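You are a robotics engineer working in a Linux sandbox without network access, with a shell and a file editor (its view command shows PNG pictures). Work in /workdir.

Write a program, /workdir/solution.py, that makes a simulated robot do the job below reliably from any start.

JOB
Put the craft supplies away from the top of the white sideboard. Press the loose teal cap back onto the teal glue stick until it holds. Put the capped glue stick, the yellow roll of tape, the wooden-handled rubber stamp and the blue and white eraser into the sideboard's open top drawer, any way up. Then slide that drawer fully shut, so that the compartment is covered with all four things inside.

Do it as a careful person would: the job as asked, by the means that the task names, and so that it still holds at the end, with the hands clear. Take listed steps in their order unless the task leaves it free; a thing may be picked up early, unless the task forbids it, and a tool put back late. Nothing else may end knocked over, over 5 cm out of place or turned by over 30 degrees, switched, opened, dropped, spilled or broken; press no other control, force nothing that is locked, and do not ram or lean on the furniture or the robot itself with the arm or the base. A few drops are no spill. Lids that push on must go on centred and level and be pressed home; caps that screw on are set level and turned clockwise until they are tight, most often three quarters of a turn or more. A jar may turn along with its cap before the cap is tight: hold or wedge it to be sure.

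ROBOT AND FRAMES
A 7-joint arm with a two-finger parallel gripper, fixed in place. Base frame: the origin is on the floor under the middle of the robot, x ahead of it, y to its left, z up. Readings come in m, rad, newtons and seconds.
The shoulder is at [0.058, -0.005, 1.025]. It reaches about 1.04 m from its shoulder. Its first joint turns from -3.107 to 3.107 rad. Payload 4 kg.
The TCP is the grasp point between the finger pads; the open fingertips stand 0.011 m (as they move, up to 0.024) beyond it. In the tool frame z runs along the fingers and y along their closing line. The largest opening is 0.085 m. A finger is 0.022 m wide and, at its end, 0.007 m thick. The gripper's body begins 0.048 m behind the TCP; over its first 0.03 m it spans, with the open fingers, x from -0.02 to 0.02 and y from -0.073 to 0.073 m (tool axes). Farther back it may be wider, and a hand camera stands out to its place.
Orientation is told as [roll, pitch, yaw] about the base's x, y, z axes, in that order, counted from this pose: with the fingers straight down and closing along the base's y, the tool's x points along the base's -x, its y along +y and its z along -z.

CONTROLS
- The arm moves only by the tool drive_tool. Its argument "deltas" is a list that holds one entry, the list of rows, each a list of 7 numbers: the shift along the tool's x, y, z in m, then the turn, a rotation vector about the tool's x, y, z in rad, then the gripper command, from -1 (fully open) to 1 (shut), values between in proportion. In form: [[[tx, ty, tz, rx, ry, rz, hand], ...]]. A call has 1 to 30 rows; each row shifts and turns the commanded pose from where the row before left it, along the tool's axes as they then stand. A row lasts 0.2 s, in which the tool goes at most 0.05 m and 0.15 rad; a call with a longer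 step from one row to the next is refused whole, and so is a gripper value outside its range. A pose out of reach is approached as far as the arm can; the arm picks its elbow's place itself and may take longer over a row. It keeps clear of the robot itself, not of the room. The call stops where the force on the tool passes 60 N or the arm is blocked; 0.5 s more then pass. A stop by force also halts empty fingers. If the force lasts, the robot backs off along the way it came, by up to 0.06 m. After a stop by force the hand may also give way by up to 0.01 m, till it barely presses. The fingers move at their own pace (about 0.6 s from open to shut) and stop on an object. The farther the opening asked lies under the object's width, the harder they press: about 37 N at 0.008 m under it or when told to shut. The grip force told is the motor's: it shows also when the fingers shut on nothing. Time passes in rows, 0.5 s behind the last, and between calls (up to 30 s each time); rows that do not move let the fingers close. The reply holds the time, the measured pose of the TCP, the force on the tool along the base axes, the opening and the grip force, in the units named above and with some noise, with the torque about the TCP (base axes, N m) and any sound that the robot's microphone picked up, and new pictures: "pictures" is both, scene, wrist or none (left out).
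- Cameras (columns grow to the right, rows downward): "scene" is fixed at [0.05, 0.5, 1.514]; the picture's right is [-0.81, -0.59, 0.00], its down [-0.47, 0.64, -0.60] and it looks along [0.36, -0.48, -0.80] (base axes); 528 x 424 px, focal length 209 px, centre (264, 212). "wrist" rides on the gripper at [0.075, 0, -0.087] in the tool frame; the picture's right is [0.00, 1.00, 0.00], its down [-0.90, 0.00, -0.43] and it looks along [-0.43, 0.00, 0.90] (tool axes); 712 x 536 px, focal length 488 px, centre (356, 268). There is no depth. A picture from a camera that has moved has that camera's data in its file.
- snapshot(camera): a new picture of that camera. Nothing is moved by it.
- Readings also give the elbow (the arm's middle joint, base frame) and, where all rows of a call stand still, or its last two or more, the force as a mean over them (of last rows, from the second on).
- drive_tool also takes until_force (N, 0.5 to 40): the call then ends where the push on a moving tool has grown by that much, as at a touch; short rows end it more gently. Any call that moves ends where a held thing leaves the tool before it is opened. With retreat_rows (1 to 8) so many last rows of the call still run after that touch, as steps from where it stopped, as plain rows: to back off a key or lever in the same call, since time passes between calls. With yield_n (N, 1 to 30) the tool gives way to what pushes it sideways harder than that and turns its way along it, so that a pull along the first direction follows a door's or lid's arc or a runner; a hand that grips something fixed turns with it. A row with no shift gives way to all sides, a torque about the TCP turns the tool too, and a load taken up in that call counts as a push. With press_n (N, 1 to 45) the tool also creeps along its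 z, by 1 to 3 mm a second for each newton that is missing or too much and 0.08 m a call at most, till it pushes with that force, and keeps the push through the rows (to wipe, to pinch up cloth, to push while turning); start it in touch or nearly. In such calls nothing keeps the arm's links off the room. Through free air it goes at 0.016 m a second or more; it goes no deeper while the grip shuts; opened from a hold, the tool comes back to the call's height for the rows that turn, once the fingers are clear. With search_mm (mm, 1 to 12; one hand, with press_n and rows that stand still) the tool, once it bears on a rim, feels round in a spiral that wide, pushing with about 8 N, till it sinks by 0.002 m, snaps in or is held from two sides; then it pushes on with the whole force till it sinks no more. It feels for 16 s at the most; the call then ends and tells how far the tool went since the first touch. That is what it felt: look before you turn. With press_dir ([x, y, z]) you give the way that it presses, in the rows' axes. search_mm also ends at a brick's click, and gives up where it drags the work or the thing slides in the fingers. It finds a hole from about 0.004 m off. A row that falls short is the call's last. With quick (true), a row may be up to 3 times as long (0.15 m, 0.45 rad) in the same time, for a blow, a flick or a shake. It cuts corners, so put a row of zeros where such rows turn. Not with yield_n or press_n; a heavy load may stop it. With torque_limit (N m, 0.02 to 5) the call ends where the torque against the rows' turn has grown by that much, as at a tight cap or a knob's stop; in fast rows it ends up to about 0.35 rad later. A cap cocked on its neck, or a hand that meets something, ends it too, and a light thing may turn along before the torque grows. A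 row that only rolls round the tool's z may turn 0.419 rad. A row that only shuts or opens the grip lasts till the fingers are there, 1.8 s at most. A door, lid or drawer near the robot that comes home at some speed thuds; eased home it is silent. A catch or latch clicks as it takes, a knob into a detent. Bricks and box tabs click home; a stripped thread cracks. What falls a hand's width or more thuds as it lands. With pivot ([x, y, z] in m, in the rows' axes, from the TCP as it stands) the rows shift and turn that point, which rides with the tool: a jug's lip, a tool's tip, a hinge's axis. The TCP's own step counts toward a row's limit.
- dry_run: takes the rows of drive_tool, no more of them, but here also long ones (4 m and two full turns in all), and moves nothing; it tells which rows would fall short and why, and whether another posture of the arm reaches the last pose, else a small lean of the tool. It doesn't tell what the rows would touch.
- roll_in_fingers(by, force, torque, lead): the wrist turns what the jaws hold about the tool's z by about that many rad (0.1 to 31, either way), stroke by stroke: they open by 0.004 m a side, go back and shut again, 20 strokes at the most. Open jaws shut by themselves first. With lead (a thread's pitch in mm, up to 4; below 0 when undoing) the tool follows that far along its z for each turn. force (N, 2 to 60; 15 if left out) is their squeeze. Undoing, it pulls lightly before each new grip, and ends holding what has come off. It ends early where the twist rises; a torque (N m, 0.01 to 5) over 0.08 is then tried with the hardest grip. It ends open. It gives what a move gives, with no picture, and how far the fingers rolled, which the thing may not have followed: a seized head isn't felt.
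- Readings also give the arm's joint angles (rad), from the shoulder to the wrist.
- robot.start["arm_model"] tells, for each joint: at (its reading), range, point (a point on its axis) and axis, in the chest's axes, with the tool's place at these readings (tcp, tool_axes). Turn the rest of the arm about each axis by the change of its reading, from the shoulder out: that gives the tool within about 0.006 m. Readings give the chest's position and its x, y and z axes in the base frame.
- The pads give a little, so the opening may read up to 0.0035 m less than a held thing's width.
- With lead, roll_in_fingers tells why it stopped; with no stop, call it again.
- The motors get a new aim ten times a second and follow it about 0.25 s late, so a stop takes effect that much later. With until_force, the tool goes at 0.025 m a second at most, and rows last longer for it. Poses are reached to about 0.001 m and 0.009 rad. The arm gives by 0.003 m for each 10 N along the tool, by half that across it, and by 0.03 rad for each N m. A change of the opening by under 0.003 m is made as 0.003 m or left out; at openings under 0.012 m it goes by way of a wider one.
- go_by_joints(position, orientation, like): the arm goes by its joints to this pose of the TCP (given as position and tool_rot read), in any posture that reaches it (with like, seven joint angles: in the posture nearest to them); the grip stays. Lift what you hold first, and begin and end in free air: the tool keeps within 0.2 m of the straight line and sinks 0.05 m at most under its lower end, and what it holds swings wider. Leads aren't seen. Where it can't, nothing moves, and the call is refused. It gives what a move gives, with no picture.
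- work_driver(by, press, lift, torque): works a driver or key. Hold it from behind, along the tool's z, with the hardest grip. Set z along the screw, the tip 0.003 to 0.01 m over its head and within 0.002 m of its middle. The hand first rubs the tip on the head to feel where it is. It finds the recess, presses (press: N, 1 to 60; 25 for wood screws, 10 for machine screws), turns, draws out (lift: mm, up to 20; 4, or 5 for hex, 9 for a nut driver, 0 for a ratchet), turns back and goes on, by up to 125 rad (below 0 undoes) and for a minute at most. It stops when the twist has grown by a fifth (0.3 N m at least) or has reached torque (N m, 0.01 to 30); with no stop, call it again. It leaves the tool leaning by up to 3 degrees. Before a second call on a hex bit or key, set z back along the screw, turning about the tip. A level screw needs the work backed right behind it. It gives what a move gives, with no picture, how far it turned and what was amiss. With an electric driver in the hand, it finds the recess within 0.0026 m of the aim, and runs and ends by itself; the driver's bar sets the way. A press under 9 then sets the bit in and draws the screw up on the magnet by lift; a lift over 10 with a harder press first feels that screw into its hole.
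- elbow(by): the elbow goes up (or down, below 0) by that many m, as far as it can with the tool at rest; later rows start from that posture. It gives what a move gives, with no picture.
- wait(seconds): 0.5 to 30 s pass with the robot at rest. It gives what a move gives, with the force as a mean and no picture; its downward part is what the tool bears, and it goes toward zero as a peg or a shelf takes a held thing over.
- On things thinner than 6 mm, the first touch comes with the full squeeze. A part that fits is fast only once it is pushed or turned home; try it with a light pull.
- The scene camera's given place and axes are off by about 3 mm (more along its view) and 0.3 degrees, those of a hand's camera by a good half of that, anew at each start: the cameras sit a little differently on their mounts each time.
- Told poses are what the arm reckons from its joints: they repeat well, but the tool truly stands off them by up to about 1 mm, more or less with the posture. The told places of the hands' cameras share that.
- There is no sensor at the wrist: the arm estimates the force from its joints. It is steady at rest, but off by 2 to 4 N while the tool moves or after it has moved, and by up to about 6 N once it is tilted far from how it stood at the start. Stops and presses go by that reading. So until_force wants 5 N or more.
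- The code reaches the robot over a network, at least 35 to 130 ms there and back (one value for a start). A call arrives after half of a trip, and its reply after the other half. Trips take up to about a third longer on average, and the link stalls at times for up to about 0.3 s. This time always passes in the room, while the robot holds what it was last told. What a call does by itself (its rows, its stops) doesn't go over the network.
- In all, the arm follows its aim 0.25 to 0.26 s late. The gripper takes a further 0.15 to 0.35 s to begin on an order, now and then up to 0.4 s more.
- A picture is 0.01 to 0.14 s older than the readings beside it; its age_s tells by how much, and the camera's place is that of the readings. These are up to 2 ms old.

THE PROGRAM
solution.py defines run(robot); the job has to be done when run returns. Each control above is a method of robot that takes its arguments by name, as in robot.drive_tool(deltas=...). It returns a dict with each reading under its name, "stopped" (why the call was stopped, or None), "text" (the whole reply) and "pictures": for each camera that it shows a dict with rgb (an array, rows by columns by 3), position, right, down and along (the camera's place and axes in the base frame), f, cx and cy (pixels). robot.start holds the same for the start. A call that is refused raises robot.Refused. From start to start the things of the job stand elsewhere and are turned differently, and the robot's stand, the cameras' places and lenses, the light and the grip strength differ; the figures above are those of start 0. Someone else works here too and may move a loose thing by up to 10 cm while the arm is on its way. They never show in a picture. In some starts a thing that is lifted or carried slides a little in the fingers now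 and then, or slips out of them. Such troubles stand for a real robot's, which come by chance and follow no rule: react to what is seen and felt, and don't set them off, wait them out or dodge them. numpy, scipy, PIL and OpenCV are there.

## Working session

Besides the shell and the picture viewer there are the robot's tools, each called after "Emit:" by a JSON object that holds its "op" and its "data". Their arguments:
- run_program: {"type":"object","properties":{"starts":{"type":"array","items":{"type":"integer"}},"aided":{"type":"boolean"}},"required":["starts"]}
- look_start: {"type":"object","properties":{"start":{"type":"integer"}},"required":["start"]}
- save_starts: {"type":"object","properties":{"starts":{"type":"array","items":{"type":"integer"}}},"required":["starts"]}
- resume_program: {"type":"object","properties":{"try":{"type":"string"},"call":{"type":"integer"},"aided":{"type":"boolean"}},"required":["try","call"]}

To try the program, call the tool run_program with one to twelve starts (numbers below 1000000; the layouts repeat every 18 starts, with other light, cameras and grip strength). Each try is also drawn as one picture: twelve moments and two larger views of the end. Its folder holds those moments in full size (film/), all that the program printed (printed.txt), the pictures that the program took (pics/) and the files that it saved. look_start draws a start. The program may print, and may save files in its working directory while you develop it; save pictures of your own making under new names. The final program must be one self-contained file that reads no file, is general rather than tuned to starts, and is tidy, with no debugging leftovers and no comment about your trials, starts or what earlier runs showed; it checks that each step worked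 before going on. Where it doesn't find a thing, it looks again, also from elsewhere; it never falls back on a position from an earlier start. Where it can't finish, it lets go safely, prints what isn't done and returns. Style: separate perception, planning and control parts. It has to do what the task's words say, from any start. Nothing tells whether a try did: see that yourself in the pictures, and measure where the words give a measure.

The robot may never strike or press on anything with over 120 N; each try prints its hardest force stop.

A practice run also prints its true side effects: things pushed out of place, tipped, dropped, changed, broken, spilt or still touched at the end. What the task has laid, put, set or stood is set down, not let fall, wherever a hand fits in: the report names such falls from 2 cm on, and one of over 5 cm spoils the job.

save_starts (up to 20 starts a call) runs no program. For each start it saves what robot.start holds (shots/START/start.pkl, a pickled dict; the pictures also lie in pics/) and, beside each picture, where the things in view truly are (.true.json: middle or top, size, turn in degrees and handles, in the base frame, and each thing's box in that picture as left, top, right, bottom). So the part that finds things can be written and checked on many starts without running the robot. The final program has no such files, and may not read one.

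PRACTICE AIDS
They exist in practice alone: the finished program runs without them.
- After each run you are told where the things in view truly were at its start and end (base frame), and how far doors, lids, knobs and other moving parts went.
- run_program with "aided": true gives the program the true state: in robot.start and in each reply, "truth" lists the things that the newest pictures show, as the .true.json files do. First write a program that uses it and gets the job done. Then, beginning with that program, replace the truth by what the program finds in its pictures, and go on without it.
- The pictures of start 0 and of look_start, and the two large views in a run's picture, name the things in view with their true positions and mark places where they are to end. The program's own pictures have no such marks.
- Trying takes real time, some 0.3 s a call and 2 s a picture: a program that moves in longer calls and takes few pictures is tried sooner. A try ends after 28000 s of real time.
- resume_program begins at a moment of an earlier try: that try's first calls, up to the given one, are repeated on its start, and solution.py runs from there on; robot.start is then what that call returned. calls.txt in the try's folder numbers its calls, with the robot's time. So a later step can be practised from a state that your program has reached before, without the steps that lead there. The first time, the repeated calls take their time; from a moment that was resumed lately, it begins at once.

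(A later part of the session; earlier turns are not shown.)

```bash
cd /workdir && sed -n 860,1330p solution.py
```

```text
# ======================================================================================

WIDE_OPEN = 0.085
HAND_LENGTH = 0.3095
WRIST_REACH, EASY_REACH = (0.27, 0.722), (0.33, 0.69)      # from the shoulder to the wrist
PITCHES = np.arange(-0.55, 0.96, 0.1)
TIP_CLEARANCE = 0.003
HEMMED_IN = 8.5     # the crowding from which a grasp leaves too thin a gap


def skin(low, high, spacing):
    """Points on the faces of a box."""
    counts = np.ceil(np.subtract(high, low) / spacing).astype(int) + 1
    grid = np.indices(counts).reshape(3, -1).T
    grid = grid[((grid == 0) | (grid == counts - 1)).any(1)]
    return np.add(low, grid / (counts - 1) * np.subtract(high, low))


PALM = skin((-0.02, -0.02, -0.05), (0.02, 0.02, -0.048), 0.005)
PAD = np.array([(x, 0, -z) for x in np.linspace(-0.011, 0.011, 23) for z in np.linspace(0, 0.037, 38)])


def hand_points(opening, held=None):
    """Points on the hand, and on a thing that it holds, in the tool frame."""
    bodies = [skin(*box, 0.014) for box in finger_boxes(opening)] + [skin(*box, 0.03) for box in HAND_BOXES]
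    return np.vstack(bodies + ([held.pose.outer(held.kind.points)[::2]] if held else []))


class Reach:
    """What the arm can do, judged from its shoulder."""

    def __init__(self, shoulder):
        self.shoulder = shoulder

    def bearing(self, point):
        return float(np.arctan2(point[1] - self.shoulder[1], point[0] - self.shoulder[0]))

    def swing(self, pose):
        """How far the camera is turned from the arm's outer side."""
        return float(wrap(attitude_angles(pose.R)[0] - self.bearing(pose.p)))

    def wrist(self, pose):
        return pose.p - HAND_LENGTH * pose.R[:, 2] - self.shoulder

    def near_mast(self, pose):
        """From 0 to 1: how near the arm comes to the mast behind the shoulder's left, or to its overhanging head."""
        x, y, z = self.wrist(pose)
        return max(ramp(np.arctan2(y, x), 1.55, 1.95), ramp(np.arctan2(y, x), 1.15, 1.5) * ramp(z, 0.22, 0.32))

    def strain(self, *poses):
        """0 for easy poses, rising toward the arm's limits, infinite beyond them."""
        worst = 0.0
        for pose in poses:
            wrist = self.wrist(pose)
            stretch = np.linalg.norm(wrist)
            swing = abs(wrap(np.arctan2(pose.R[1, 0], pose.R[0, 0]) - self.bearing(pose.p)))
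            if not WRIST_REACH[0] < stretch < WRIST_REACH[1] or swing > 2.3 or np.hypot(*wrist[:2]) < 0.18:
                return np.inf
            folded, stretched = ramp(stretch, np.array(EASY_REACH), np.array(WRIST_REACH))
            worst = max(worst, 0.25 * swing ** 2 + folded + 1.5 * stretched + 2 * self.near_mast(pose))
        return worst

    def drawn_in(self, pose):
        """The pose, moved toward the shoulder on its level until it is within easy reach."""
        x, y, z = self.wrist(pose)
        share = np.sqrt(max(EASY_REACH[1] ** 2 - z ** 2, 0.01)) / np.hypot(x, y)
        return pose.shifted(min(share - 1, 0.0) * np.array([x, y, 0.0]))

    def between(self, start, goal, step, swing=None):
        """Poses along a straight line; the hand turns the way that keeps its wrist off its limit."""
        first, last = attitude_angles(start.R), attitude_angles(goal.R)
        bearing = self.bearing(start.p)
        first[0] = bearing + (self.swing(start) if swing is None else swing)
        last[0] = bearing + wrap(self.bearing(goal.p) - bearing) + self.swing(goal)
        turning = np.abs(last - first).sum() / min(3.5 * step + 0.02, 0.135)
        count = max(1, int(np.ceil(max(np.linalg.norm(goal.p - start.p) / step, turning))))
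        return [Pose(start.p + (goal.p - start.p) * share, attitude(*(first + (last - first) * share)))
                for share in np.arange(1, count + 1) / count]

    def through(self, stops, step):
        return [pose for a, b in zip(stops, stops[1:]) for pose in self.between(a, b, step)]


class Surroundings:
    """Everything that the hand has to keep clear of."""

    def __init__(self, board, clutter, things):
        self.board, self.clutter, self.things = board, clutter, things
        front, foot, (rail, rail_top) = board.panel, board.PANEL_FOOT, board.RAIL
        self.body = [((0, -board.HALF_LENGTH, board.PANEL_TOP - 0.002), (board.DEPTH, board.HALF_LENGTH, board.TOP)),
                     ((0, -board.HALF_LENGTH, 0), (board.DEPTH, -board.HALF_FLOOR, board.TOP)),
                     ((0, board.HALF_FLOOR, 0), (board.DEPTH, board.HALF_LENGTH, board.TOP))]
        self.drawer = [((front, -board.HALF_PANEL, foot), (front + 0.03, board.HALF_PANEL, board.PANEL_TOP)),
                       ((front, board.HALF_FLOOR, foot), (0, rail + 0.01, rail_top + 0.01)),
                       ((front, -rail - 0.01, foot), (0, -board.HALF_FLOOR, rail_top + 0.01))]
        # Lamps, jars and the like stand along the back of the top and at its ends, and may overhang.
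        self.unseen = [((0.36, -1, 0), (1, 1, 1.1)), ((0, -1, 1.0), (1, -0.54, 1.3)), ((0, 0.4, 0), (1, 1, 1.1))]

    def without(self, *things):
        return Surroundings(self.board, self.clutter, [thing for thing in self.things if thing not in things])

    def way_out(self, pose, points):
        """The shift that takes points of the tool frame out from under the top; zero if they are free to rise."""
        deepest = self.board.frame.inner(pose.outer(points))[:, 0].max()
        under = pose.p[2] < self.board.TOP - 0.05 and deepest > -0.012
        return -float(under) * max(deepest + 0.025, 0.045) * self.board.frame.R[:, 0]

    def way_up(self, pose, least):
        """Poses straight above one, to over the top's level and by a least rise."""
        rise = max(self.board.TOP + 0.03 - pose.p[2], least)
        return [pose.shifted(UP * height) for height in np.arange(0.002, rise + 0.02, 0.02)]

    def crowding(self, poses, points, spare=None):
        """0 where points of the tool frame keep a good gap along these poses; about 10 at a touch."""
        def closeness(distances, gap):
            return max(0.0, 1 - float(distances.min()) / gap) ** 2

        world = np.vstack([pose.outer(points) for pose in poses])
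        local = self.board.frame.inner(world)
        lift = [0, 0, 0.025 if local[:, 2].min() > self.board.TOP - 0.004 else 0.0]
        cost = 10 * max(closeness(box_distance(local + lift, *box), 0.025) for box in self.body)
        cost += sum(10 * closeness(box_distance(local, *box), 0.025) for box in self.drawer)
        cost += sum(2 * closeness(box_distance(local, *box), 0.04) for box in self.unseen)
        high = world[:, 2] > self.board.TOP + 0.055
        cost += sum(4 * closeness(clutter.distance(world) + 0.008 * high, 0.02) for clutter in self.clutter)
        for thing in self.things:
            near = world[np.abs(world - thing.middle).max(1) < 0.08]
            if thing is not spare and len(near):
                cost += 10 * closeness(thing.distance(near), 0.016)
        return cost


def cheapest(choices, more_cost, count=6):
    """The best few of (cost, choice) pairs, once a dearer, never negative cost is added."""
    best = []
    for cost, choice in sorted(choices, key=lambda pair: pair[0]):
        if cost == np.inf or len(best) == count and cost >= best[-1][0]:
            break
        best = sorted(best + [(cost + more_cost(choice), choice)], key=lambda pair: pair[0])[:count]
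    return [choice for cost, choice in best if cost < np.inf]


@dataclass
class Grasp:
    pose: Pose
    width: float
    opening: float
    hover: Pose             # from where the hand comes
    crowding: float = 0.0


def grasp_pose(point, level, yaw, pitch, grip):
    """The tool pose whose pads hold a point well without touching the surface below."""
    axes, tip = attitude(yaw, pitch), fingertip(grip.width)
    lowest = level + TIP_CLEARANCE + tip * np.cos(pitch) + 0.011 * abs(np.sin(pitch))
    height = max(point[2] + (tip - grip.depth) * np.cos(pitch), lowest)
    pad = (PAD + [0, 0, tip]) @ axes.T
    level_with = np.exp(-((pad[:, 2] + height - point[2]) / 0.002) ** 2) + 1e-12
    return Pose(np.array([*(point[:2] - level_with @ pad[:, :2] / level_with.sum()), height]), axes)


def plan_grasps(thing, reach, surroundings, purpose=lambda pose: 0.0):
    """Good ways to take a thing. `purpose` tells what a grasp costs for what is to follow."""
    choices, level = [], thing.foot
    for grip in thing.kind.grips:
        point, lines = thing.pose.outer(grip.point), grip.lines @ thing.pose.R.T
        slopes = np.abs(lines[:, 2])
        for closing in lines[slopes <= min(slopes.min() + 0.05, 0.35)]:
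            for side, pitch in itertools.product((-1, 1), PITCHES):
                yaw = np.arctan2(closing[1], closing[0]) + side * np.pi / 2
                pose = grasp_pose(point, level, yaw, pitch, grip)
                hover = pose.shifted(0.065 * UP - 0.045 * pose.R[:, 2])
                cost = grip.cost + 3 * (pitch - 0.3) ** 2 + reach.strain(pose, hover) + purpose(pose)
                choices += [(cost + tight, Grasp(pose, grip.width, min(grip.width + spare, WIDE_OPEN), hover))
                            for spare, tight in ((0.026, 0.0), (0.014, 0.6))]

    def crowding(grasp):
        points = hand_points(grasp.opening)
        outward = surroundings.way_out(grasp.pose, points)
        if outward.any():
            grasp.hover = grasp.pose.shifted(outward + 0.025 * UP)
        way = surroundings.way_up(grasp.hover, 0.0) + [grasp.hover]
        if surroundings.crowding(way, points, thing) > 9:
            return np.inf
        knock = max(0.0, 1 - thing.distance(grasp.pose.outer(PALM)).min() / 0.008)
        way += reach.between(grasp.hover, grasp.pose, 0.02)
        grasp.crowding = 10 * knock + surroundings.crowding(way, points, thing)
        return grasp.crowding if grasp.crowding < 14 else np.inf
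    return cheapest(choices, crowding)


def neighbour_in_way(thing, reach, surroundings, purpose):
    """The neighbour on the top that is best set aside before a hemmed-in thing is taken, or None."""
    def crowding(wanted, among, purpose=lambda pose: 0.0):
        grasps = plan_grasps(wanted, reach, among, purpose)
        return grasps[0].crowding if grasps else 20.0

    board, now = surroundings.board, crowding(thing, surroundings, purpose)
    near = [other for other in surroundings.things if other is not thing and board.level(other) == board.TOP
            and np.linalg.norm(other.middle - thing.middle) < 0.14]
    if now < HEMMED_IN or not near or crowding(thing, surroundings.without(*near), purpose) > now - 2:
        return None
    return min(near, key=lambda other: crowding(thing, surroundings.without(other), purpose)
               + 1.5 * crowding(other, surroundings) + 10 * np.linalg.norm(other.middle - thing.middle))


def plan_set_downs(held, width, tool, spots, reach, surroundings, tilts, purpose):
    """Good tool poses at which a held thing just rests on one of the (point, cost) spots,
    with the hand's pitch changed by one of the tilts, the first for choice."""
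    _, pitch, _ = attitude_angles(tool.R)
    body, choices = held.pose.outer(held.kind.points), []
    pads = np.vstack([corners(*box) for box in finger_boxes(width)])
    for yaw, tilt in itertools.product(np.arange(24) * np.pi / 12, tilts):
        if PITCHES[0] - 0.05 <= pitch + tilt <= PITCHES[-1] + 0.05:
            axes = attitude(yaw, pitch + tilt)
            under = axes @ held.middle
            under[2] = min((body @ axes[2]).min(), (pads @ axes[2]).min())
            for point, cost in spots:
                pose = Pose(point - under, axes)
                choices.append((cost + 5 * abs(tilt - tilts[0]) + reach.strain(pose) + purpose(pose), pose))
    points = hand_points(min(width + 0.02, WIDE_OPEN), held)

    def crowding(pose):
        way = surroundings.way_up(pose, 0.06)
        return surroundings.crowding(way, points) + reach.strain(way[-1]) - min(reach.strain(way[-1]), 1.0)
    return cheapest(choices, crowding)


def drawer_spots(board, near):
    """Places on the drawer's floor as (point, cost): its middle is best, then what is near a point."""
    side = np.clip(board.frame.inner(near)[1], -0.05, 0.05)
    return [(board.frame.outer([x, y, board.FLOOR]), 30 * (x - board.panel / 2 - 0.03) ** 2 + 3 * (y - side) ** 2)
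            for x in np.arange(board.panel + 0.09, -0.03, 0.025) for y in np.arange(-0.15, 0.151, 0.025)]


def top_spots(surroundings, near, shunned=()):
    """Places on the top as (point, cost): near a point, and not too close to the edge or to the shunned things.
    What looks free behind clutter may be the plain upper face of something flat."""
    board, spots = surroundings.board, []
    for x, y in itertools.product(np.arange(0.04, 0.25, 0.03), np.arange(-0.36, 0.25, 0.03)):
        from_edge = board.frame.outer(np.linspace((0.02, y, board.TOP), (x, y, board.TOP), 24))
        spot = from_edge[-1]
        behind = any(clutter.distance(from_edge).min() < 0.018 for clutter in surroundings.clutter)
        company = sum(ramp(np.hypot(*(spot - thing.middle)[:2]), 0.14, 0.06) for thing in shunned)
        spots.append((spot, 3 * np.hypot(*(spot - near)[:2]) + 2 * ramp(x, 0.09, 0.03) + 8 * behind + 3 * company))
    return spots


def plan_route(start, goal, points, reach, surroundings, carrying):
    """Stops from start to goal: up, across and down. A held thing goes low, and over the top
    or the drawer all the way."""
    board, routes = surroundings.board, []
    a, b = board.frame.inner([start.p, goal.p])
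    level = board.FLOOR if max(a[2], b[2]) < board.TOP - 0.02 else board.TOP
    for height in np.arange(level + (0.012 if carrying else 0.06), board.TOP + 0.3, 0.02):
        first, last = (pose.shifted(UP * max(0.0, height - pose.outer(points)[:, 2].min())) for pose in (start, goal))
        stops = [start, first, last, goal]
        if carrying and (a[0] > 0.03) != (b[0] > 0.03):
            crossing = a[1] + (b[1] - a[1]) * (a[0] - 0.03) / (a[0] - b[0])
            if abs(crossing) > 0.15:
                via = board.frame.outer([0.03, np.clip(crossing, -0.15, 0.15), max(first.p[2], last.p[2])])
                stops.insert(2, Pose(via, reach.between(first, last, 1.0)[0].R))
        routes.append((6 * (height - board.TOP), stops))

    def crowding(stops):
        way = reach.through(stops[1:-1], 0.02)
        return surroundings.crowding(way, points) + min(reach.strain(*way), 20.0)
    return cheapest(routes, crowding, 1)[0]


def viewpoint(target, heading, distance, pitch, mount, reach):
    """A tool pose from which the wrist camera, mounted so, looks at a point."""
    choices, yaw = [], heading + 0.5 * wrap(reach.bearing(target) - heading)
    changes = itertools.product(np.arange(-2, 5) * 0.2, np.arange(-2, 4) * 0.1, (0, -0.04))
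    for more_yaw, more_pitch, more_distance in changes:
        axes = attitude(yaw + more_yaw, pitch + more_pitch)
        pose = Pose(target - axes @ (mount.R[:, 2] * (distance + more_distance) + mount.p), axes)
        strain = 30 * max(0, np.linalg.norm(reach.wrist(pose)) - EASY_REACH[1]) + reach.near_mast(pose)
        choices.append((0.3 * abs(more_yaw) + 2 * abs(more_pitch) - 4 * more_distance + strain, pose))
    return min(choices, key=lambda pair: pair[0])[1]


def plan_side_views(target, mount, reach, surroundings):
    """Tool poses from which the wrist camera looks down at a point from the left, the right, beyond and before it."""
    bearing, points = reach.bearing(target), hand_points(WIDE_OPEN)
    axes = attitude(bearing, 0.5)
    sides = ((-0.02, 0.115), (-0.02, -0.115), (0.09, 0), (-0.11, 0))
    eyes = [target + turn(2, bearing) @ [x, y, 0.26] for x, y in sides]
    poses = [Pose(eye - axes @ mount.p, axes) for eye in eyes]
    return [pose for pose in poses if reach.strain(pose) + surroundings.crowding([pose], points) < 6]


def lookout(pose, aside, reach):
    """A pose like the given one, swung aside about the shoulder and drawn in to where the air is free."""
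    offset = pose.p - reach.shoulder
    radius = np.clip(np.hypot(*offset[:2]), 0.33, 0.45 if aside else 0.55)
    bearing = np.clip(reach.bearing(pose.p) + aside, -1.7, 1.3)
    return Pose(reach.shoulder + turn(2, bearing) @ [radius, 0, offset[2]], turn(2, aside) @ pose.R)


def righting_tilts(thing, tool):
    """Changes of a holding hand's pitch, the best first, after which a round thing settles a quarter turn
    nearer to upright. Empty if it is upright or the hand cannot turn it so far."""
    axis, pitch = thing.pose.R[:, 2], attitude_angles(tool.R)[1]
    if thing.upright or abs(axis @ tool.R[:, 1]) > 0.15:
        return []
    way = np.sign(0.2 - pitch if axis[2] < -0.7 else axis @ np.cross(UP, tool.R[:, 1]))
    topple = np.arctan2(thing.kind.high[0], thing.kind.middle[2])
    tilts = way * (np.pi / 2 - topple * np.array([0.0, 0.14, 0.28, 0.42, 0.56]))
    return [tilt for tilt in tilts if PITCHES[0] - 0.03 < pitch + tilt < PITCHES[-1] + 0.03]


def lying_cost(thing, reach):
    """What it costs to take a thing that lies so with a hand that can then stand it up."""
    x, y, z = thing.pose.R[:, 2]
    hand = Pose(thing.middle, attitude(np.arctan2(-y, -x), PITCHES[-1]))
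    return 0.0 if abs(z) > 0.7 else 2 * min(reach.strain(hand), 3.0)


def level_tool(cap, yaw):
    """Tool axes that hold a cap level, given its pose in the tool frame."""
    x, y, z = cap.R[:, 2]
    return attitude(yaw, np.arcsin(x), np.arctan2(-y, -z))


def capping_cost(grasp, stick, reach):
    """What a grasp of the standing cap costs for putting it on the stick."""
    pitch = attitude_angles(grasp.R)[1]
    there = Pose(stick.pose.p + (GLUE_TOP + 0.04) * UP, attitude(reach.bearing(stick.pose.p), pitch))
    return reach.strain(there) + 6 * (pitch - 0.35) ** 2


def plan_stick_views(stick, held, width, start, reach, surroundings):
    """Pairs of tool poses, the nearer first, that show the stick's neck from both sides. The cap is
    held level and, where there is room, just over the top, so that it could not fall far."""
    choices = []
    for swing, aside, height in itertools.product(np.arange(-5, 6) * 0.4, (0, -0.01, 0.01), (0.012, 0.03, 0.06, 0.098)):
        tool = level_tool(held.pose, reach.bearing(stick.pose.p) + swing)
        feet = (stick.pose.p + height * UP + 0.047 * np.cross(tool[:, 1], UP)
                + np.outer(aside + np.array([-1, 1]) * (0.018 + 0.27 * height), tool[:, 1]))
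        pair = [Pose(foot - tool @ held.pose.p, tool) for foot in feet]
        pair.sort(key=lambda pose: np.linalg.norm(pose.p - start.p))
        over = Pose(stick.pose.p + NECK_TOP * UP - tool @ held.pose.p, tool)
        overhang = ramp(surroundings.board.frame.inner(feet)[:, 0].min(), 0.014, -0.004)
        choices.append((25 * height + 20 * abs(aside) + 2.5 * overhang + 0.2 * np.linalg.norm(tool - start.R)
                        + reach.strain(*pair, over), pair))
    points = hand_points(width, held)
    return cheapest(choices, lambda pair: surroundings.crowding(pair + [pair[1].shifted(0.04 * UP)], points))


def plan_hooking(tool, foot, rim, allowance):
    """Legs, as (poses, gain), that seat a cap whose mouth's middle is at `foot` in the tool frame.
    The fit is tighter than the arm is exact. So the cap comes down leaning, passes the neck's rim with
    its low lip, draws the neck against that lip, and is then levelled on the way down.
    The allowance shifts all of it outward, in mm."""
    outward = np.cross(UP, tool[:, 1])

    def pose(lean, out, up):
        axes = Rotation.from_rotvec(0.25 * lean * tool[:, 1]).as_matrix() @ tool
        return Pose(rim + ((out + allowance) * outward + up * UP) / 1000 - axes @ foot, axes)

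    # Steps are (share of the lean, mm outward, mm over the rim).
    legs = [([(0.4, -0.8, 18), (0.8, -0.8, 16), (1, -0.8, 14), (1, -0.8, 12)], 1.0),
            ([(1, -0.8, 10), (1, -0.8, 8.5)], 0.5),
            ([(1, -0.8, 6), (1, -1, 4.4), (1, -1.9, 4)], 0.5),
            ([(1, -2.3, 3), (1, -2.1, 1), (1, -1.4, -0.8)], 0.3),
            ([(1, 0.2, -1), (1, 2, -1.2)], 0.0),
            ([(1, 2, -2), (0.7, 2, -2.6), (0.4, 2, -3.3), (0, 1.8, -4.2)], 0.0),
            ([(0, 0.8, -5), (0, 0, -5.8)], 0.0)]
    return [([pose(*step) for step in steps], gain) for steps, gain in legs]


def plan_pushes(board, reach):
    """Ways to push the drawer shut with the fingertips, as lists of tool poses from just before
    its front panel to home. The hand leans more as it nears the top's edge."""
    def pose(x, y, yaw, pitch):
        axes = attitude(board.heading + yaw, pitch)
        pads = np.vstack([corners(*box) for box in finger_boxes(0.0)[::3]]) @ axes.T
        front = (pads @ board.frame.R[:, 0]).max()
        return Pose(board.frame.outer([x - front, y, 0.735]) - axes[:, 2] * [0, 0, fingertip(0.0)], axes)

    choices = []
    for y, yaw, pitch in itertools.product((0, -0.05, 0.05, -0.1, 0.1, -0.16, 0.16), (0, -0.3, 0.3), (0.3, 0.2, 0.4)):
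        way = [pose(board.panel - 0.02, y, yaw, pitch)]
        way += [pose(x, y, yaw, np.interp(x, (-0.24, -0.07), (pitch, 0.7)))
                for x in np.arange(board.FACE, board.panel, -0.03)[::-1]]
        choices.append((4 * abs(y) + abs(yaw) + abs(pitch - 0.3) + min(reach.strain(*way), 50.0), way))
    return cheapest(choices, lambda way: 0.0, 12)


# ======================================================================================
# Control
# ======================================================================================

class Stopped(Trouble):
    """A move did not run to its end."""


class Arm:
    """Drives the tool through poses, and keeps track of the pose that it was last told."""
    FAST, CAREFUL, SLOW = 0.04, 0.022, 0.008    # step of one row
    AFTER_BUMP = 0.012                          # the longest step once the arm has run into something
    GIVE = 0.0013                               # how far the aim runs ahead of a blocked tool for each newton
    AT_REST = np.diag([-1.0, 1.0, -1.0])        # the tool axes from which readings count

    def __init__(self, robot):
        self.robot, self.reading = robot, robot.start
        self.aim, self.asked, self.longest_step = self.pose, WIDE_OPEN, self.FAST
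        self.reach = Reach(np.add(robot.start["chest position"], robot.start["arm_model"]["point"][1]))
        self.mount = self.pose.inverse() @ self.view().camera

    @property
    def pose(self):
        turned = Rotation.from_euler("xyz", self.reading["tool_rot"]).as_matrix()
        return Pose(np.array(self.reading["position"], float), turned @ self.AT_REST)

    @property
    def width(self):
        return float(self.reading["grip_width"])

    @property
    def heard(self):
        return str(self.reading.get("heard") or "")

    @property
    def lost_hold(self):
        return "left the tool" in (self.reading["stopped"] or "")

    @property
    def twisted(self):
        """Whether a joint that rolls has wound toward its end."""
        return bool((np.abs(self.reading["joint angles"][2::2]) > [1.7, 1.6, 2.3]).any())

    def near(self, pose, distance, angle):
        miss = self.pose.inverse() @ pose
        return np.linalg.norm(miss.p) < distance and Rotation.from_matrix(miss.R).magnitude() < angle

    def view(self, held=None, covered=True):
        """The newest wrist picture, with the fingers and what they hold marked as in the way."""
        covers = [corners(*box) for box in finger_boxes(self.width)] if covered else []
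        covers += [held.pose.outer(held.kind.points)] if held else []
        return View(self.reading["pictures"]["wrist"], [self.pose.outer(body) for body in covers])

    def scene_view(self):
        """The newest scene picture, with the arm marked as in the way."""
        joints = [self.reach.shoulder - 0.3 * UP, self.reach.shoulder, np.array(self.reading["elbow"]),
                  self.pose.outer([0, 0, -HAND_LENGTH]), self.pose.p]
        girth = corners([-0.055] * 3, [0.055] * 3)
        links = [np.vstack([a + girth, b + girth]) for a, b in zip(joints, joints[1:])]
        return View(self.reading["pictures"]["scene"], links)

    def rows(self, poses):
        hand = float(np.clip(1 - 2 * self.asked / WIDE_OPEN, -1, 1))
        steps = [before.inverse() @ after for before, after in zip([self.aim] + poses, poses)]
        return [[*step.p.tolist(), *Rotation.from_matrix(step.R).as_rotvec().tolist(), hand] for step in steps]

    def drive(self, poses, rest=0, pictures="none", **limits):
        """Goes through the poses and rests for some rows. Tells why it did not get there, if so."""
        poses = poses + [poses[-1] if poses else self.aim] * rest
        while poses:
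            batch, poses = poses[:30], poses[30:]
            try:
                self.reading = self.robot.drive_tool(deltas=[self.rows(batch)],
                                                     pictures="none" if poses else pictures, **limits)
            except self.robot.Refused as refusal:
                raise Stopped(f"a move was refused ({refusal})") from refusal
            if self.reading["stopped"] or not self.near(batch[-1], 0.02, 0.12):
                self.aim = self.pose
                return self.reading["stopped"] or "the arm fell short of a pose"
            self.aim = batch[-1]
        return None
```

```bash
cd /workdir && sed -n 1330,1880p solution.py
```

```text
        return None

    def go(self, *stops, step=FAST, pictures="none"):
        """Goes through free air by straight lines, and makes sure that it has arrived."""
        for _ in range(3):
            why = self.drive(self.reach.through([self.aim, *stops], min(step, self.longest_step)), 2, pictures)
            if why:
                self.longest_step = self.AFTER_BUMP if "force" in why else self.longest_step
                raise Stopped(why)
            if self.near(stops[-1], 0.003, 0.02):
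                return
            self.aim, stops = self.pose, stops[-1:]
        if not self.near(stops[-1], 0.008, 0.06):
            raise Stopped("the arm fell short of a pose")

    def swing_to(self, goal):
        """Goes to a pose high in free air, ending with the elbow up and the wrist in mid range."""
        angles = Rotation.from_matrix(goal.R @ self.AT_REST).as_euler("xyz")
        try:
            self.reading = self.robot.go_by_joints(position=goal.p.tolist(), orientation=angles.tolist(),
                                                   like=[self.reach.bearing(goal.p), 0.2, 0.0, 1.6, 0.0, 0.9, 0.0])
        except self.robot.Refused:
            return False
        self.aim = self.pose
        return self.near(goal, 0.02, 0.12)

    def raise_elbow(self):
        """Brings the elbow back on top if it has swung aside."""
        wrist = self.reach.wrist(self.pose)
        aside = np.cross(UP, wrist) @ (self.reading["elbow"] - self.reach.shoulder) / np.hypot(*wrist[:2])
        if abs(aside) > 0.09:
            with contextlib.suppress(self.robot.Refused):
                self.reading = self.robot.elbow(by=0.25)

    def look(self, held=None):
        why = self.drive([], 1, "wrist")
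        if why:
            raise Stopped(why)
        return self.view(held=held)

    def can_do(self, stops):
        """Whether the arm could go through these poses."""
        way = self.reach.through([self.aim, *stops], 0.05)
        way = way[::-max(1, int(np.ceil(len(way) / 28)))][::-1]
        try:
            return not self.robot.dry_run(deltas=[self.rows(way)]).get("would fall short")
        except self.robot.Refused:
            return False

    def set_fingers(self, opening):
        self.asked = opening
        self.drive([], 5)

    def shift(self, by):
        """Moves slowly by a shift, close to other things."""
        return self.drive(self.reach.between(self.aim, self.aim.shifted(by), self.SLOW))

    def feel(self, by, force):
        """Moves slowly by a shift until something resists. Tells whether something did."""
        return bool(self.drive(self.reach.between(self.aim, self.aim.shifted(by), 0.005), until_force=force))

    def thread(self, legs, point):
        """Leads a point of the tool frame along (poses, gain) legs. After each leg that share of the miss
        is taken off the following ones. Tells whether nothing held the point up."""
        bias = np.zeros(3)
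        for poses, gain in legs:
            if self.drive([pose.shifted(-bias) for pose in poses], 2):
                return False
            miss = self.pose.outer(point) - poses[-1].outer(point)
            if gain < 1 and miss[2] > 0.0018:
                return False
            bias += gain * miss
        return True


# ======================================================================================
# The job
# ======================================================================================

class Missing(Trouble):
    """A thing is nowhere to be seen."""


class Job:
    TRIES = 8
    PLAIN_ENOUGH = 0.35     # how plainly the sideboard has to show

    def __init__(self, robot):
        self.arm = Arm(robot)
        self.reach = self.arm.reach
        self.board, self.clutter = None, {}
        self.things = {}                        # where each kind was last seen or put
        self.held, self.held_width = None, 0.0  # what is in the fingers, in the tool frame
        self.missed = []                        # tool poses at which a grasp has failed
        self.placed = set()                     # the kinds that were set down in the drawer
        self.capped = self.shut = False

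    # ---- Looking ---------------------------------------------------------------------

    @property
    def kinds(self):
        return SUPPLIES if self.capped else [CAP, OPEN_STICK] + SUPPLIES[1:]

    @property
    def loose_kinds(self):
        return [kind for kind in self.kinds if not (self.held and self.held.kind is kind)]

    @property
    def surroundings(self):
        return Surroundings(self.board, list(self.clutter.values()), list(self.things.values()))

    def in_drawer(self, kind):
        return kind in self.things and self.board.level(self.things[kind]) < self.board.TOP

    def in_hand(self, tool):
        """The held thing as it is with the tool at that pose."""
        return Thing(self.held.kind, tool @ self.held.pose)

    def viewpoint(self, x, y, z, distance, pitch):
        target = self.board.frame.outer([x, y, z])
        return viewpoint(target, self.board.heading, distance, pitch, self.arm.mount, self.reach)

    def look_from(self, pose):
        self.move(*self.route(pose), pictures="wrist")
        return self.arm.view(held=self.held)

    def find_sideboard(self):
        """Guesses its place from all pictures so far and checks the guess from above the drawer.
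        Gives the views from there."""
        arm = self.arm
        views = [arm.scene_view(), arm.view()]
        for aside in (0, 0, 0.7, -0.7, 0, 1.4, -1.4, 0):
            self.board = guess_sideboard(views)[0]
            pose = lookout(self.viewpoint(-0.1, 0, 0.75, 0.5, 0.55), aside, self.reach)
            with contextlib.suppress(Stopped):
                if not arm.swing_to(pose):
                    arm.go(pose)
            views.append(arm.look())
            self.board, plainness = max((fit_sideboard(views[2:], guess) for guess in guess_sideboard(views)[:3]),
                                        key=lambda fit: fit[1])
            if plainness > self.PLAIN_ENOUGH:
                return views[2:]
        raise Missing("the sideboard and its open drawer were not found")

    def survey(self, shift=0.0, drawer_views=()):
        """Looks over the whole top and finds what is on it: from above, and if that is not enough, from the front."""
        self.arm.asked = self.arm.asked if self.held else WIDE_OPEN
        wanted, views = [kind for kind in self.loose_kinds if not self.in_drawer(kind)], list(drawer_views)
        for x, pitch in ((0.13, 0.75 - 2 * abs(shift)), (0.0, 0.8)):
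            sides = np.array([0.15, -0.08, -0.31]) + shift
            if self.board.frame.inner(self.arm.pose.p)[1] < sides[1]:
                sides = sides[::-1]
            views += [self.look_from(self.viewpoint(x, y, self.board.TOP, 0.43, pitch)) for y in sides]
            if drawer_views:
                board, plainness = fit_sideboard(views, self.board)
                self.board = board if plainness > self.PLAIN_ENOUGH else self.board
                self.clutter["drawer"] = Clutter.in_drawer(views, self.board)
            found = find_all(views, wanted, self.board.TOP, lambda point: self.board.over_top(point, -0.02))
            if len(found) == len(wanted):
                break
        self.things = {kind: thing for kind, thing in self.things.items() if self.in_drawer(kind)}
        self.things.update({thing.kind: thing for thing in found})
        self.clutter["top"] = Clutter.on_top(views, self.board, found)

    def inspect_drawer(self, shift=0.0):
        """Looks into the drawer and notes which of the supplies are in it."""
        board = self.board
        self.arm.asked = self.arm.asked if self.held else WIDE_OPEN
        views = [self.look_from(self.viewpoint(x, y + shift, board.FLOOR, 0.46, pitch))
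                 for x, y, pitch in ((-0.1, 0.07, 0.45), (-0.06, -0.07, 0.6))]
        for view in views:
            view.cover(board.frame.outer(corners((0, -0.4, board.TOP), (0.3, 0.4, board.TOP))))
        wanted = [kind for kind in self.loose_kinds if self.in_drawer(kind) or kind not in self.things]
        found = find_all(views, wanted, board.FLOOR, board.over_drawer)
        self.things = {kind: thing for kind, thing in self.things.items() if kind not in wanted}
        self.things.update({thing.kind: thing for thing in found})

    def locate(self, kind):
        """Where a thing is. One that is missing is sought on the top and in the drawer."""
        looks = [(self.survey, 0.0), (self.inspect_drawer, 0.0), (self.survey, 0.12), (self.survey, -0.1),
                 (self.inspect_drawer, 0.07), (self.inspect_drawer, -0.07)]
        if not self.board.over_top(self.arm.pose.p):
            looks[:2] = looks[1::-1]
        while kind not in self.things:
            if not looks:
                raise Missing(f"the {kind.name} was not found")
            look, shift = looks.pop(0)
            self.unwind()
            look(shift)
        return self.things[kind]

    def find_near(self, views, old, radius):
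        others = [thing for thing in self.things.values() if thing.kind is not old.kind]
        return find(views, old.kind, self.board.level(old),
                    lambda point: np.linalg.norm(point - old.middle) < radius, others)

    def study(self, old, radius=0.12):
        """Looks at a thing from several sides, to tell how it rests. Gives None if it is not about there."""
        self.arm.asked, views, thing = WIDE_OPEN, [], None
        for pose in plan_side_views(old.middle, self.arm.mount, self.reach, self.surroundings):
            views.append(self.look_from(pose))
            thing = self.find_near(views, old, radius)
            if len(views) > 1 and (not thing or thing.upright):
                break
        self.things.pop(old.kind, None)
        if thing:
            self.things[old.kind], thing.studied = thing, True
        return thing

    def refresh(self, view, wanted):
        """Finds again in a close view what lies nearby, since things may have been moved.
        Gives the wanted kind, if the view shows it."""
        for kind in sorted(self.things, key=lambda other: other is not wanted):
            old = self.things[kind]
            if kind is wanted or np.linalg.norm(old.middle - view.camera.p) < 0.35:
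                new = self.find_near([view], old, 0.13) or stick_by_rims(view, old)
                if new and old.studied and np.linalg.norm(new.middle - old.middle) < 0.008:
                    old.pose = old.pose.shifted([*(new.middle - old.middle)[:2], 0.0])
                elif new and (kind is wanted or new.likeness > 0.62 and np.linalg.norm(new.middle - old.middle) > 0.01):
                    self.things[kind] = new
                elif kind is wanted:
                    del self.things[kind]
        return self.things.get(wanted)

    # ---- Moving things ---------------------------------------------------------------

    @property
    def hand_points(self):
        return hand_points(max(self.arm.width, self.arm.asked), self.held)

    def route(self, goal):
        return plan_route(self.arm.aim, goal, self.hand_points, self.reach, self.surroundings, bool(self.held))[1:]

    def back_out(self):
        """Draws the hand out from under the top, if it has reached in there."""
        outward = self.surroundings.way_out(self.arm.aim, self.hand_points)
        if outward.any():
            self.arm.shift(outward + 0.005 * UP)
            self.check_hold()

    def move(self, *stops, pictures="none"):
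        try:
            self.arm.go(*stops, step=Arm.CAREFUL if self.held else Arm.FAST, pictures=pictures)
        finally:
            self.check_hold()

    def travel(self, goal):
        self.move(*self.route(goal))

    def unwind(self, stuck=False):
        """Brings the arm back to an easy posture, if it has drifted from it or is stuck."""
        if (stuck or self.arm.twisted) and not self.held:
            pose = lookout(self.viewpoint(-0.1, 0, 0.75, 0.5, 0.55), 0, self.reach)
            with contextlib.suppress(Stopped):
                self.travel(Pose(pose.p, self.arm.aim.R))
            if self.arm.pose.p[2] > self.board.TOP + 0.25:
                self.arm.swing_to(pose)
        self.arm.raise_elbow()

    def check_hold(self):
        if self.held and (self.arm.lost_hold or self.arm.width < 0.5 * self.held_width):
            name, self.held = self.held.kind.name, None
            raise Trouble(f"the {name} slipped out of the fingers")

    def choose_grasp(self, thing, purpose):
        def cost(pose):
            return purpose(pose) + sum(3 * ramp(np.linalg.norm(pose.R - miss.R), 0.8, 0.2) for miss in self.missed
                                       if np.linalg.norm(pose.p - miss.p) < 0.02)

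        for grasp in plan_grasps(thing, self.reach, self.surroundings, cost):
            if self.arm.can_do(self.route(grasp.hover) + [grasp.pose]):
                return grasp
        del self.things[thing.kind]
        raise Trouble(f"the {thing.kind.name} is out of reach")

    def pick(self, kind, purpose=lambda pose: 0.0):
        """Takes a thing, after setting aside on the top those neighbours that hem it in."""
        for _ in range(3):
            neighbour = neighbour_in_way(self.locate(kind), self.reach, self.surroundings, purpose)
            if not neighbour:
                break
            try:
                self.take(neighbour.kind)
                self.set_down(top_spots(self.surroundings, neighbour.middle, self.things.values()))
            finally:
                self.things.pop(kind, None)     # so that the top is looked over anew
        self.take(kind, purpose)

    def take(self, kind, purpose=lambda pose: 0.0):
        """Grips a thing, after a close look at it. The fingers end shut on it, at its place."""
        arm, thing = self.arm, self.locate(kind)
        self.unwind()
        grasp = self.choose_grasp(thing, purpose)
        bearable = max(grasp.crowding, HEMMED_IN) + 2
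        for _ in range(4):
            arm.asked = grasp.opening if self.in_drawer(kind) or grasp.crowding > 2.0 else WIDE_OPEN
            before, thing = thing.middle, self.refresh(self.look_from(grasp.hover), kind)
            if not thing:
                raise Trouble(f"the {kind.name} is not where it was")
            grasp = self.choose_grasp(thing, lambda pose: purpose(pose) + 0.3 * np.linalg.norm(pose.R - arm.aim.R))
            if np.linalg.norm(thing.middle - before) < 0.012:
                break
        if grasp.crowding > bearable:
            raise Trouble(f"the {kind.name} is hemmed in")
        arm.asked = grasp.opening
        self.travel(grasp.hover)
        del self.things[kind]
        self.missed.append(grasp.pose)
        met = arm.feel(0.5 * (grasp.pose.p - arm.aim.p), 8)
        view = arm.look()
        overlap, share = match(view, kind, thing.pose)
        if share > 0.3 and overlap < 0.25 and not stick_by_rims(view, thing):
            raise Trouble(f"the {kind.name} has been moved")
        if (met or arm.feel(grasp.pose.p - arm.aim.p, 8)) and not arm.near(grasp.pose, 0.004, 0.05):
            raise Trouble(f"the fingers met something on their way to the {kind.name}")
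        arm.set_fingers(0.0)
        if not -0.007 < arm.width - grasp.width < 0.004:
            raise Trouble(f"the fingers did not close on the {kind.name} as they should")
        self.missed.pop()
        in_hand = arm.pose.inverse() @ thing.pose
        off_middle = (arm.pose.inner(thing.middle) - grasp.pose.inner(thing.middle))[1]
        self.held, self.held_width = Thing(kind, in_hand.shifted([0, -off_middle, 0])), arm.width
        self.back_out()

    def set_down(self, spots, tilts=(0.0,), purpose=lambda pose: 0.0):
        """Lowers the held thing onto the best of the spots until it rests, and lets go."""
        arm = self.arm
        poses = plan_set_downs(self.held, self.held_width, arm.aim, spots, self.reach, self.surroundings,
                               tilts, purpose)
        pose = next((p for p in poses if arm.can_do(self.route(p))), None)
        if not pose:
            raise Trouble(f"there is no room to put the {self.held.kind.name} down")
        self.travel(pose.shifted(0.03 * UP))
        self.lower(pose.p[2])
        self.let_go()

    def lower(self, height):
        """Goes down until the held thing rests, which it should with the TCP at that height."""
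        arm = self.arm
        for _ in range(4):
            before = arm.pose.p[2]
            arm.feel(UP * (height - 0.012 - before), 6)
            self.check_hold()
            if arm.pose.p[2] < height + 0.004 or before - arm.pose.p[2] < 0.002:
                return

    def let_go(self):
        """Opens the fingers and rises into free air."""
        arm = self.arm
        if self.held:
            self.things[self.held.kind] = self.in_hand(arm.pose)
        self.held, arm.aim = None, arm.pose
        arm.set_fingers(min(arm.width + 0.02, WIDE_OPEN))
        self.back_out()
        arm.shift(0.04 * UP)
        above = arm.aim.shifted(max(self.board.TOP + 0.11 - arm.aim.p[2], 0.03) * UP)
        arm.go(*([above] if self.reach.strain(above) < np.inf else []), self.reach.drawn_in(above))
        arm.raise_elbow()

    def stow(self, kind):
        """Sets a thing down in the drawer. One that has fallen into it is laid anew, if the hand fits in."""
        if self.held and self.held.kind is not kind:
            self.set_down(top_spots(self.surroundings, self.arm.pose.p))
        if not self.held:
            thing = self.locate(kind)
            if self.in_drawer(kind):
                grasps = [] if kind in self.placed else plan_grasps(thing, self.reach, self.surroundings)
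                self.placed.add(kind)
                if not grasps or grasps[0].crowding > 5.0:
                    return
            self.pick(kind)
        flat = np.ptp(self.in_hand(self.arm.pose).pose.outer(kind.points)[:, 2]) < 0.03
        self.set_down(drawer_spots(self.board, self.arm.pose.p), (0.0, -0.15, -0.3) if flat else (0.0,))
        self.placed.add(kind)

    # ---- The cap ---------------------------------------------------------------------

    def stand_up(self, kind):
        """Gets a round thing upright on the top, by quarter turns about the fingers' closing line.
        From where the hand cannot turn it, it is first laid down at a better place."""
        board = self.board
        for _ in range(8):
            thing = self.locate(kind)
            on_top = board.level(thing) == board.TOP
            if on_top and not thing.upright:
                thing = self.study(thing)
                if not thing:
                    continue
            if on_top and thing.upright:
                return thing
            self.pick(kind, lambda pose: 4.0 * (on_top and not righting_tilts(self.things[kind], pose)))
            tilts = righting_tilts(self.in_hand(self.arm.pose), self.arm.pose) if on_top else []
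            self.set_down(top_spots(self.surroundings, self.arm.pose.p), tilts + [0.0],
                          lambda pose: lying_cost(self.in_hand(pose), self.reach))
        raise Trouble(f"the {kind.name} would not stand up")

    def cap_stick(self):
        if self.held:
            self.set_down(top_spots(self.surroundings, self.arm.pose.p))
        if OPEN_STICK in self.things and CAP not in self.things:    # a cap that slipped may sit on the stick
            perch = np.array([*self.things[OPEN_STICK].middle[:2], self.board.PERCH])
            self.study(Thing(CAP, Pose(perch, STANDING)), 0.01)
        self.stand_up(CAP)
        stick = self.stand_up(OPEN_STICK)
        self.pick(CAP, lambda pose: capping_cost(pose, self.things.get(OPEN_STICK, stick), self.reach))
        if not self.in_hand(self.arm.pose).upright:
            raise Trouble("the cap is not upright")
        taken = self.held.pose
        for allowance, doubt in ((0.0, 0.0028), (-0.5, 0.005), (0.7, 0.0)):
            tool, rim = self.measure_fit(taken, doubt)
            foot = self.held.pose.p
            if self.arm.thread(plan_hooking(tool, foot, rim, allowance), foot) and self.press_cap(rim):
                return
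            self.check_hold()
            self.arm.shift(0.03 * UP)
        raise Trouble("the cap did not go onto the stick")

    def measure_fit(self, taken, doubt):
        """Measures the stick, and the cap between the pads, in two close views. Goes to just over the stick.
        Gives the tool axes that hold the cap level and the middle of the neck's rim."""
        arm = self.arm
        for _ in range(3):
            stick = self.locate(OPEN_STICK)
            if not stick.upright or self.in_drawer(OPEN_STICK):
                raise Trouble("the stick is not standing on the top")
            pairs = plan_stick_views(stick, self.held, self.held_width, arm.pose, self.reach, self.surroundings)
            if not pairs:
                raise Trouble("the stick is out of reach")
            views = [(self.look_from(pose), arm.view(covered=False)) for pose in pairs[0]]
            rim = neck_rim([view for view, _ in views], stick.pose)
            if rim is not None:
                break
            self.refresh(self.look_from(Pose(np.array([*arm.aim.p[:2], self.board.TOP + 0.16]), arm.aim.R)), OPEN_STICK)
        else:
            raise Trouble("the stick's neck could not be measured")
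        stick.pose = Pose(np.array([*rim[:2], stick.pose.p[2]]), np.eye(3))
        cap = fit_held_cap([view for _, view in views], arm.mount, self.held.pose)
        change = self.held.pose.inverse() @ cap
        if np.hypot(*change.p[:2]) > 0.005 or abs(change.p[2]) > 0.008 or change.R[2, 2] < np.cos(0.12):
            raise Trouble("the cap has shifted in the fingers")
        self.held.pose = cap = settle_depth(cap, taken, arm.mount, rim[2] - stick.foot - NECK_TOP, doubt)
        tool = level_tool(cap, attitude_angles(arm.aim.R)[0])
        over = Pose(rim + 0.02 * UP - tool @ cap.p, tool)
        self.move(Pose(np.array([*arm.aim.p[:2], over.p[2]]), tool), over)
        return tool, rim

    def press_cap(self, rim):
        """Presses the seated cap home, harder each time. Tells whether it went; then the hand holds the stick."""
        arm = self.arm
        for force in (18, 26, 34):
            met = arm.feel(-(0.007 + force * Arm.GIVE) * UP, force)
            self.check_hold()
            snapped, tool = "snap" in arm.heard, arm.pose
            home = met and abs(tool.outer(self.held.pose.p)[2] - rim[2] + NECK_TOP - CAP_HOME) < 0.002
            if snapped or home and force == 34:
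                self.held, self.capped = Thing(STICK, tool.inverse() @ self.things.pop(OPEN_STICK).pose), True
                arm.shift(0.015 * UP)
                return True
            if not met:
                break
            arm.shift(0.003 * UP)
        return False

    # ---- The drawer ------------------------------------------------------------------

    def check_drawer(self):
        """Looks that all four things are in the drawer, and seeks once more what turns out not to be."""
        self.inspect_drawer()
        for kind in SUPPLIES:
            if kind not in self.placed or kind not in self.things:
                try:
                    self.persist(self.stow, kind)
                except Missing:
                    print(f"The {kind.name} shows neither in the drawer nor on the top.")

    def shut_drawer(self):
        arm, board, inward = self.arm, self.board, self.board.frame.R[:, 0]
        self.unwind()
        arm.asked = 0.0
        above = 0.07 * UP
        way = next((w for w in plan_pushes(board, self.reach) if arm.can_do(self.route(w[0].shifted(above)) + w)), None)
        if not way:
            raise Trouble("the drawer's front is out of reach")
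        self.travel(way[0].shifted(above))
        if arm.feel(-above, 12):
            board.opening += 0.02
            raise Trouble("the drawer stands out farther than it seemed")
        why = arm.drive(self.reach.through(way[:-1], Arm.SLOW))
        for force in () if why else (15, 25):
            met = arm.feel(way[-1].p - arm.aim.p + (0.01 + force * Arm.GIVE) * inward, force)
            left = (way[-1].p - arm.pose.p) @ inward
            self.shut = met and left < (0.015 if "click" in arm.heard else 0.008 if force == 25 else -np.inf)
            if self.shut:
                break
            arm.shift(-0.005 * inward)
        arm.shift(-0.05 * inward)
        if not self.shut:
            raise Trouble("the drawer did not go home")
        arm.drive(self.reach.between(arm.aim, arm.aim.shifted(0.15 * UP), Arm.CAREFUL))

    # ---- All of it -------------------------------------------------------------------

    def persist(self, step, *arguments):
        """Does a step, and after any trouble clears the hand and does it again."""
        for tries_left in reversed(range(self.TRIES)):
            try:
                return step(*arguments)
            except Trouble as trouble:
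                if isinstance(trouble, Missing) or not tries_left:
                    raise
                print(f"Trying again: {trouble}.")
                if not self.held and self.arm.pose.p[2] < self.board.TOP + 0.2:
                    with contextlib.suppress(Trouble):
                        self.let_go()
                self.unwind(isinstance(trouble, Stopped))

    def give_up(self):
        """Sets down what is held, wherever the hand is, and moves the hand clear."""
        arm, board = self.arm, self.board
        if self.held:
            here = arm.pose.p
            with contextlib.suppress(Trouble):
                self.set_down(top_spots(self.surroundings, here) if board.over_top(here) else drawer_spots(board, here))
        with contextlib.suppress(Trouble):
            if self.held:
                self.lower(board.FLOOR)
            self.let_go()

    def undone(self):
        steps = [] if self.capped else ["the cap is not on the glue stick"]
        steps += [f"the {kind.name} is not in the drawer" for kind in SUPPLIES if kind not in self.placed]
        return steps + ([] if self.shut else ["the drawer is not shut"])

    def run(self):
        try:
            self.persist(self.survey, 0.0, self.find_sideboard())
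            self.persist(self.cap_stick)
            for kind in SUPPLIES:
                with contextlib.suppress(Missing):
                    self.persist(self.stow, kind)
            self.persist(self.check_drawer)
            self.persist(self.shut_drawer)
        except Exception as trouble:    # whatever went wrong, end with the hand empty and clear
            print(f"Giving up: {trouble}.")
            if self.things or self.held:
                self.give_up()
        print("Not done: " + "; ".join(self.undone()) + "." if self.undone() else "All done.")


def run(robot):
    Job(robot).run()
```

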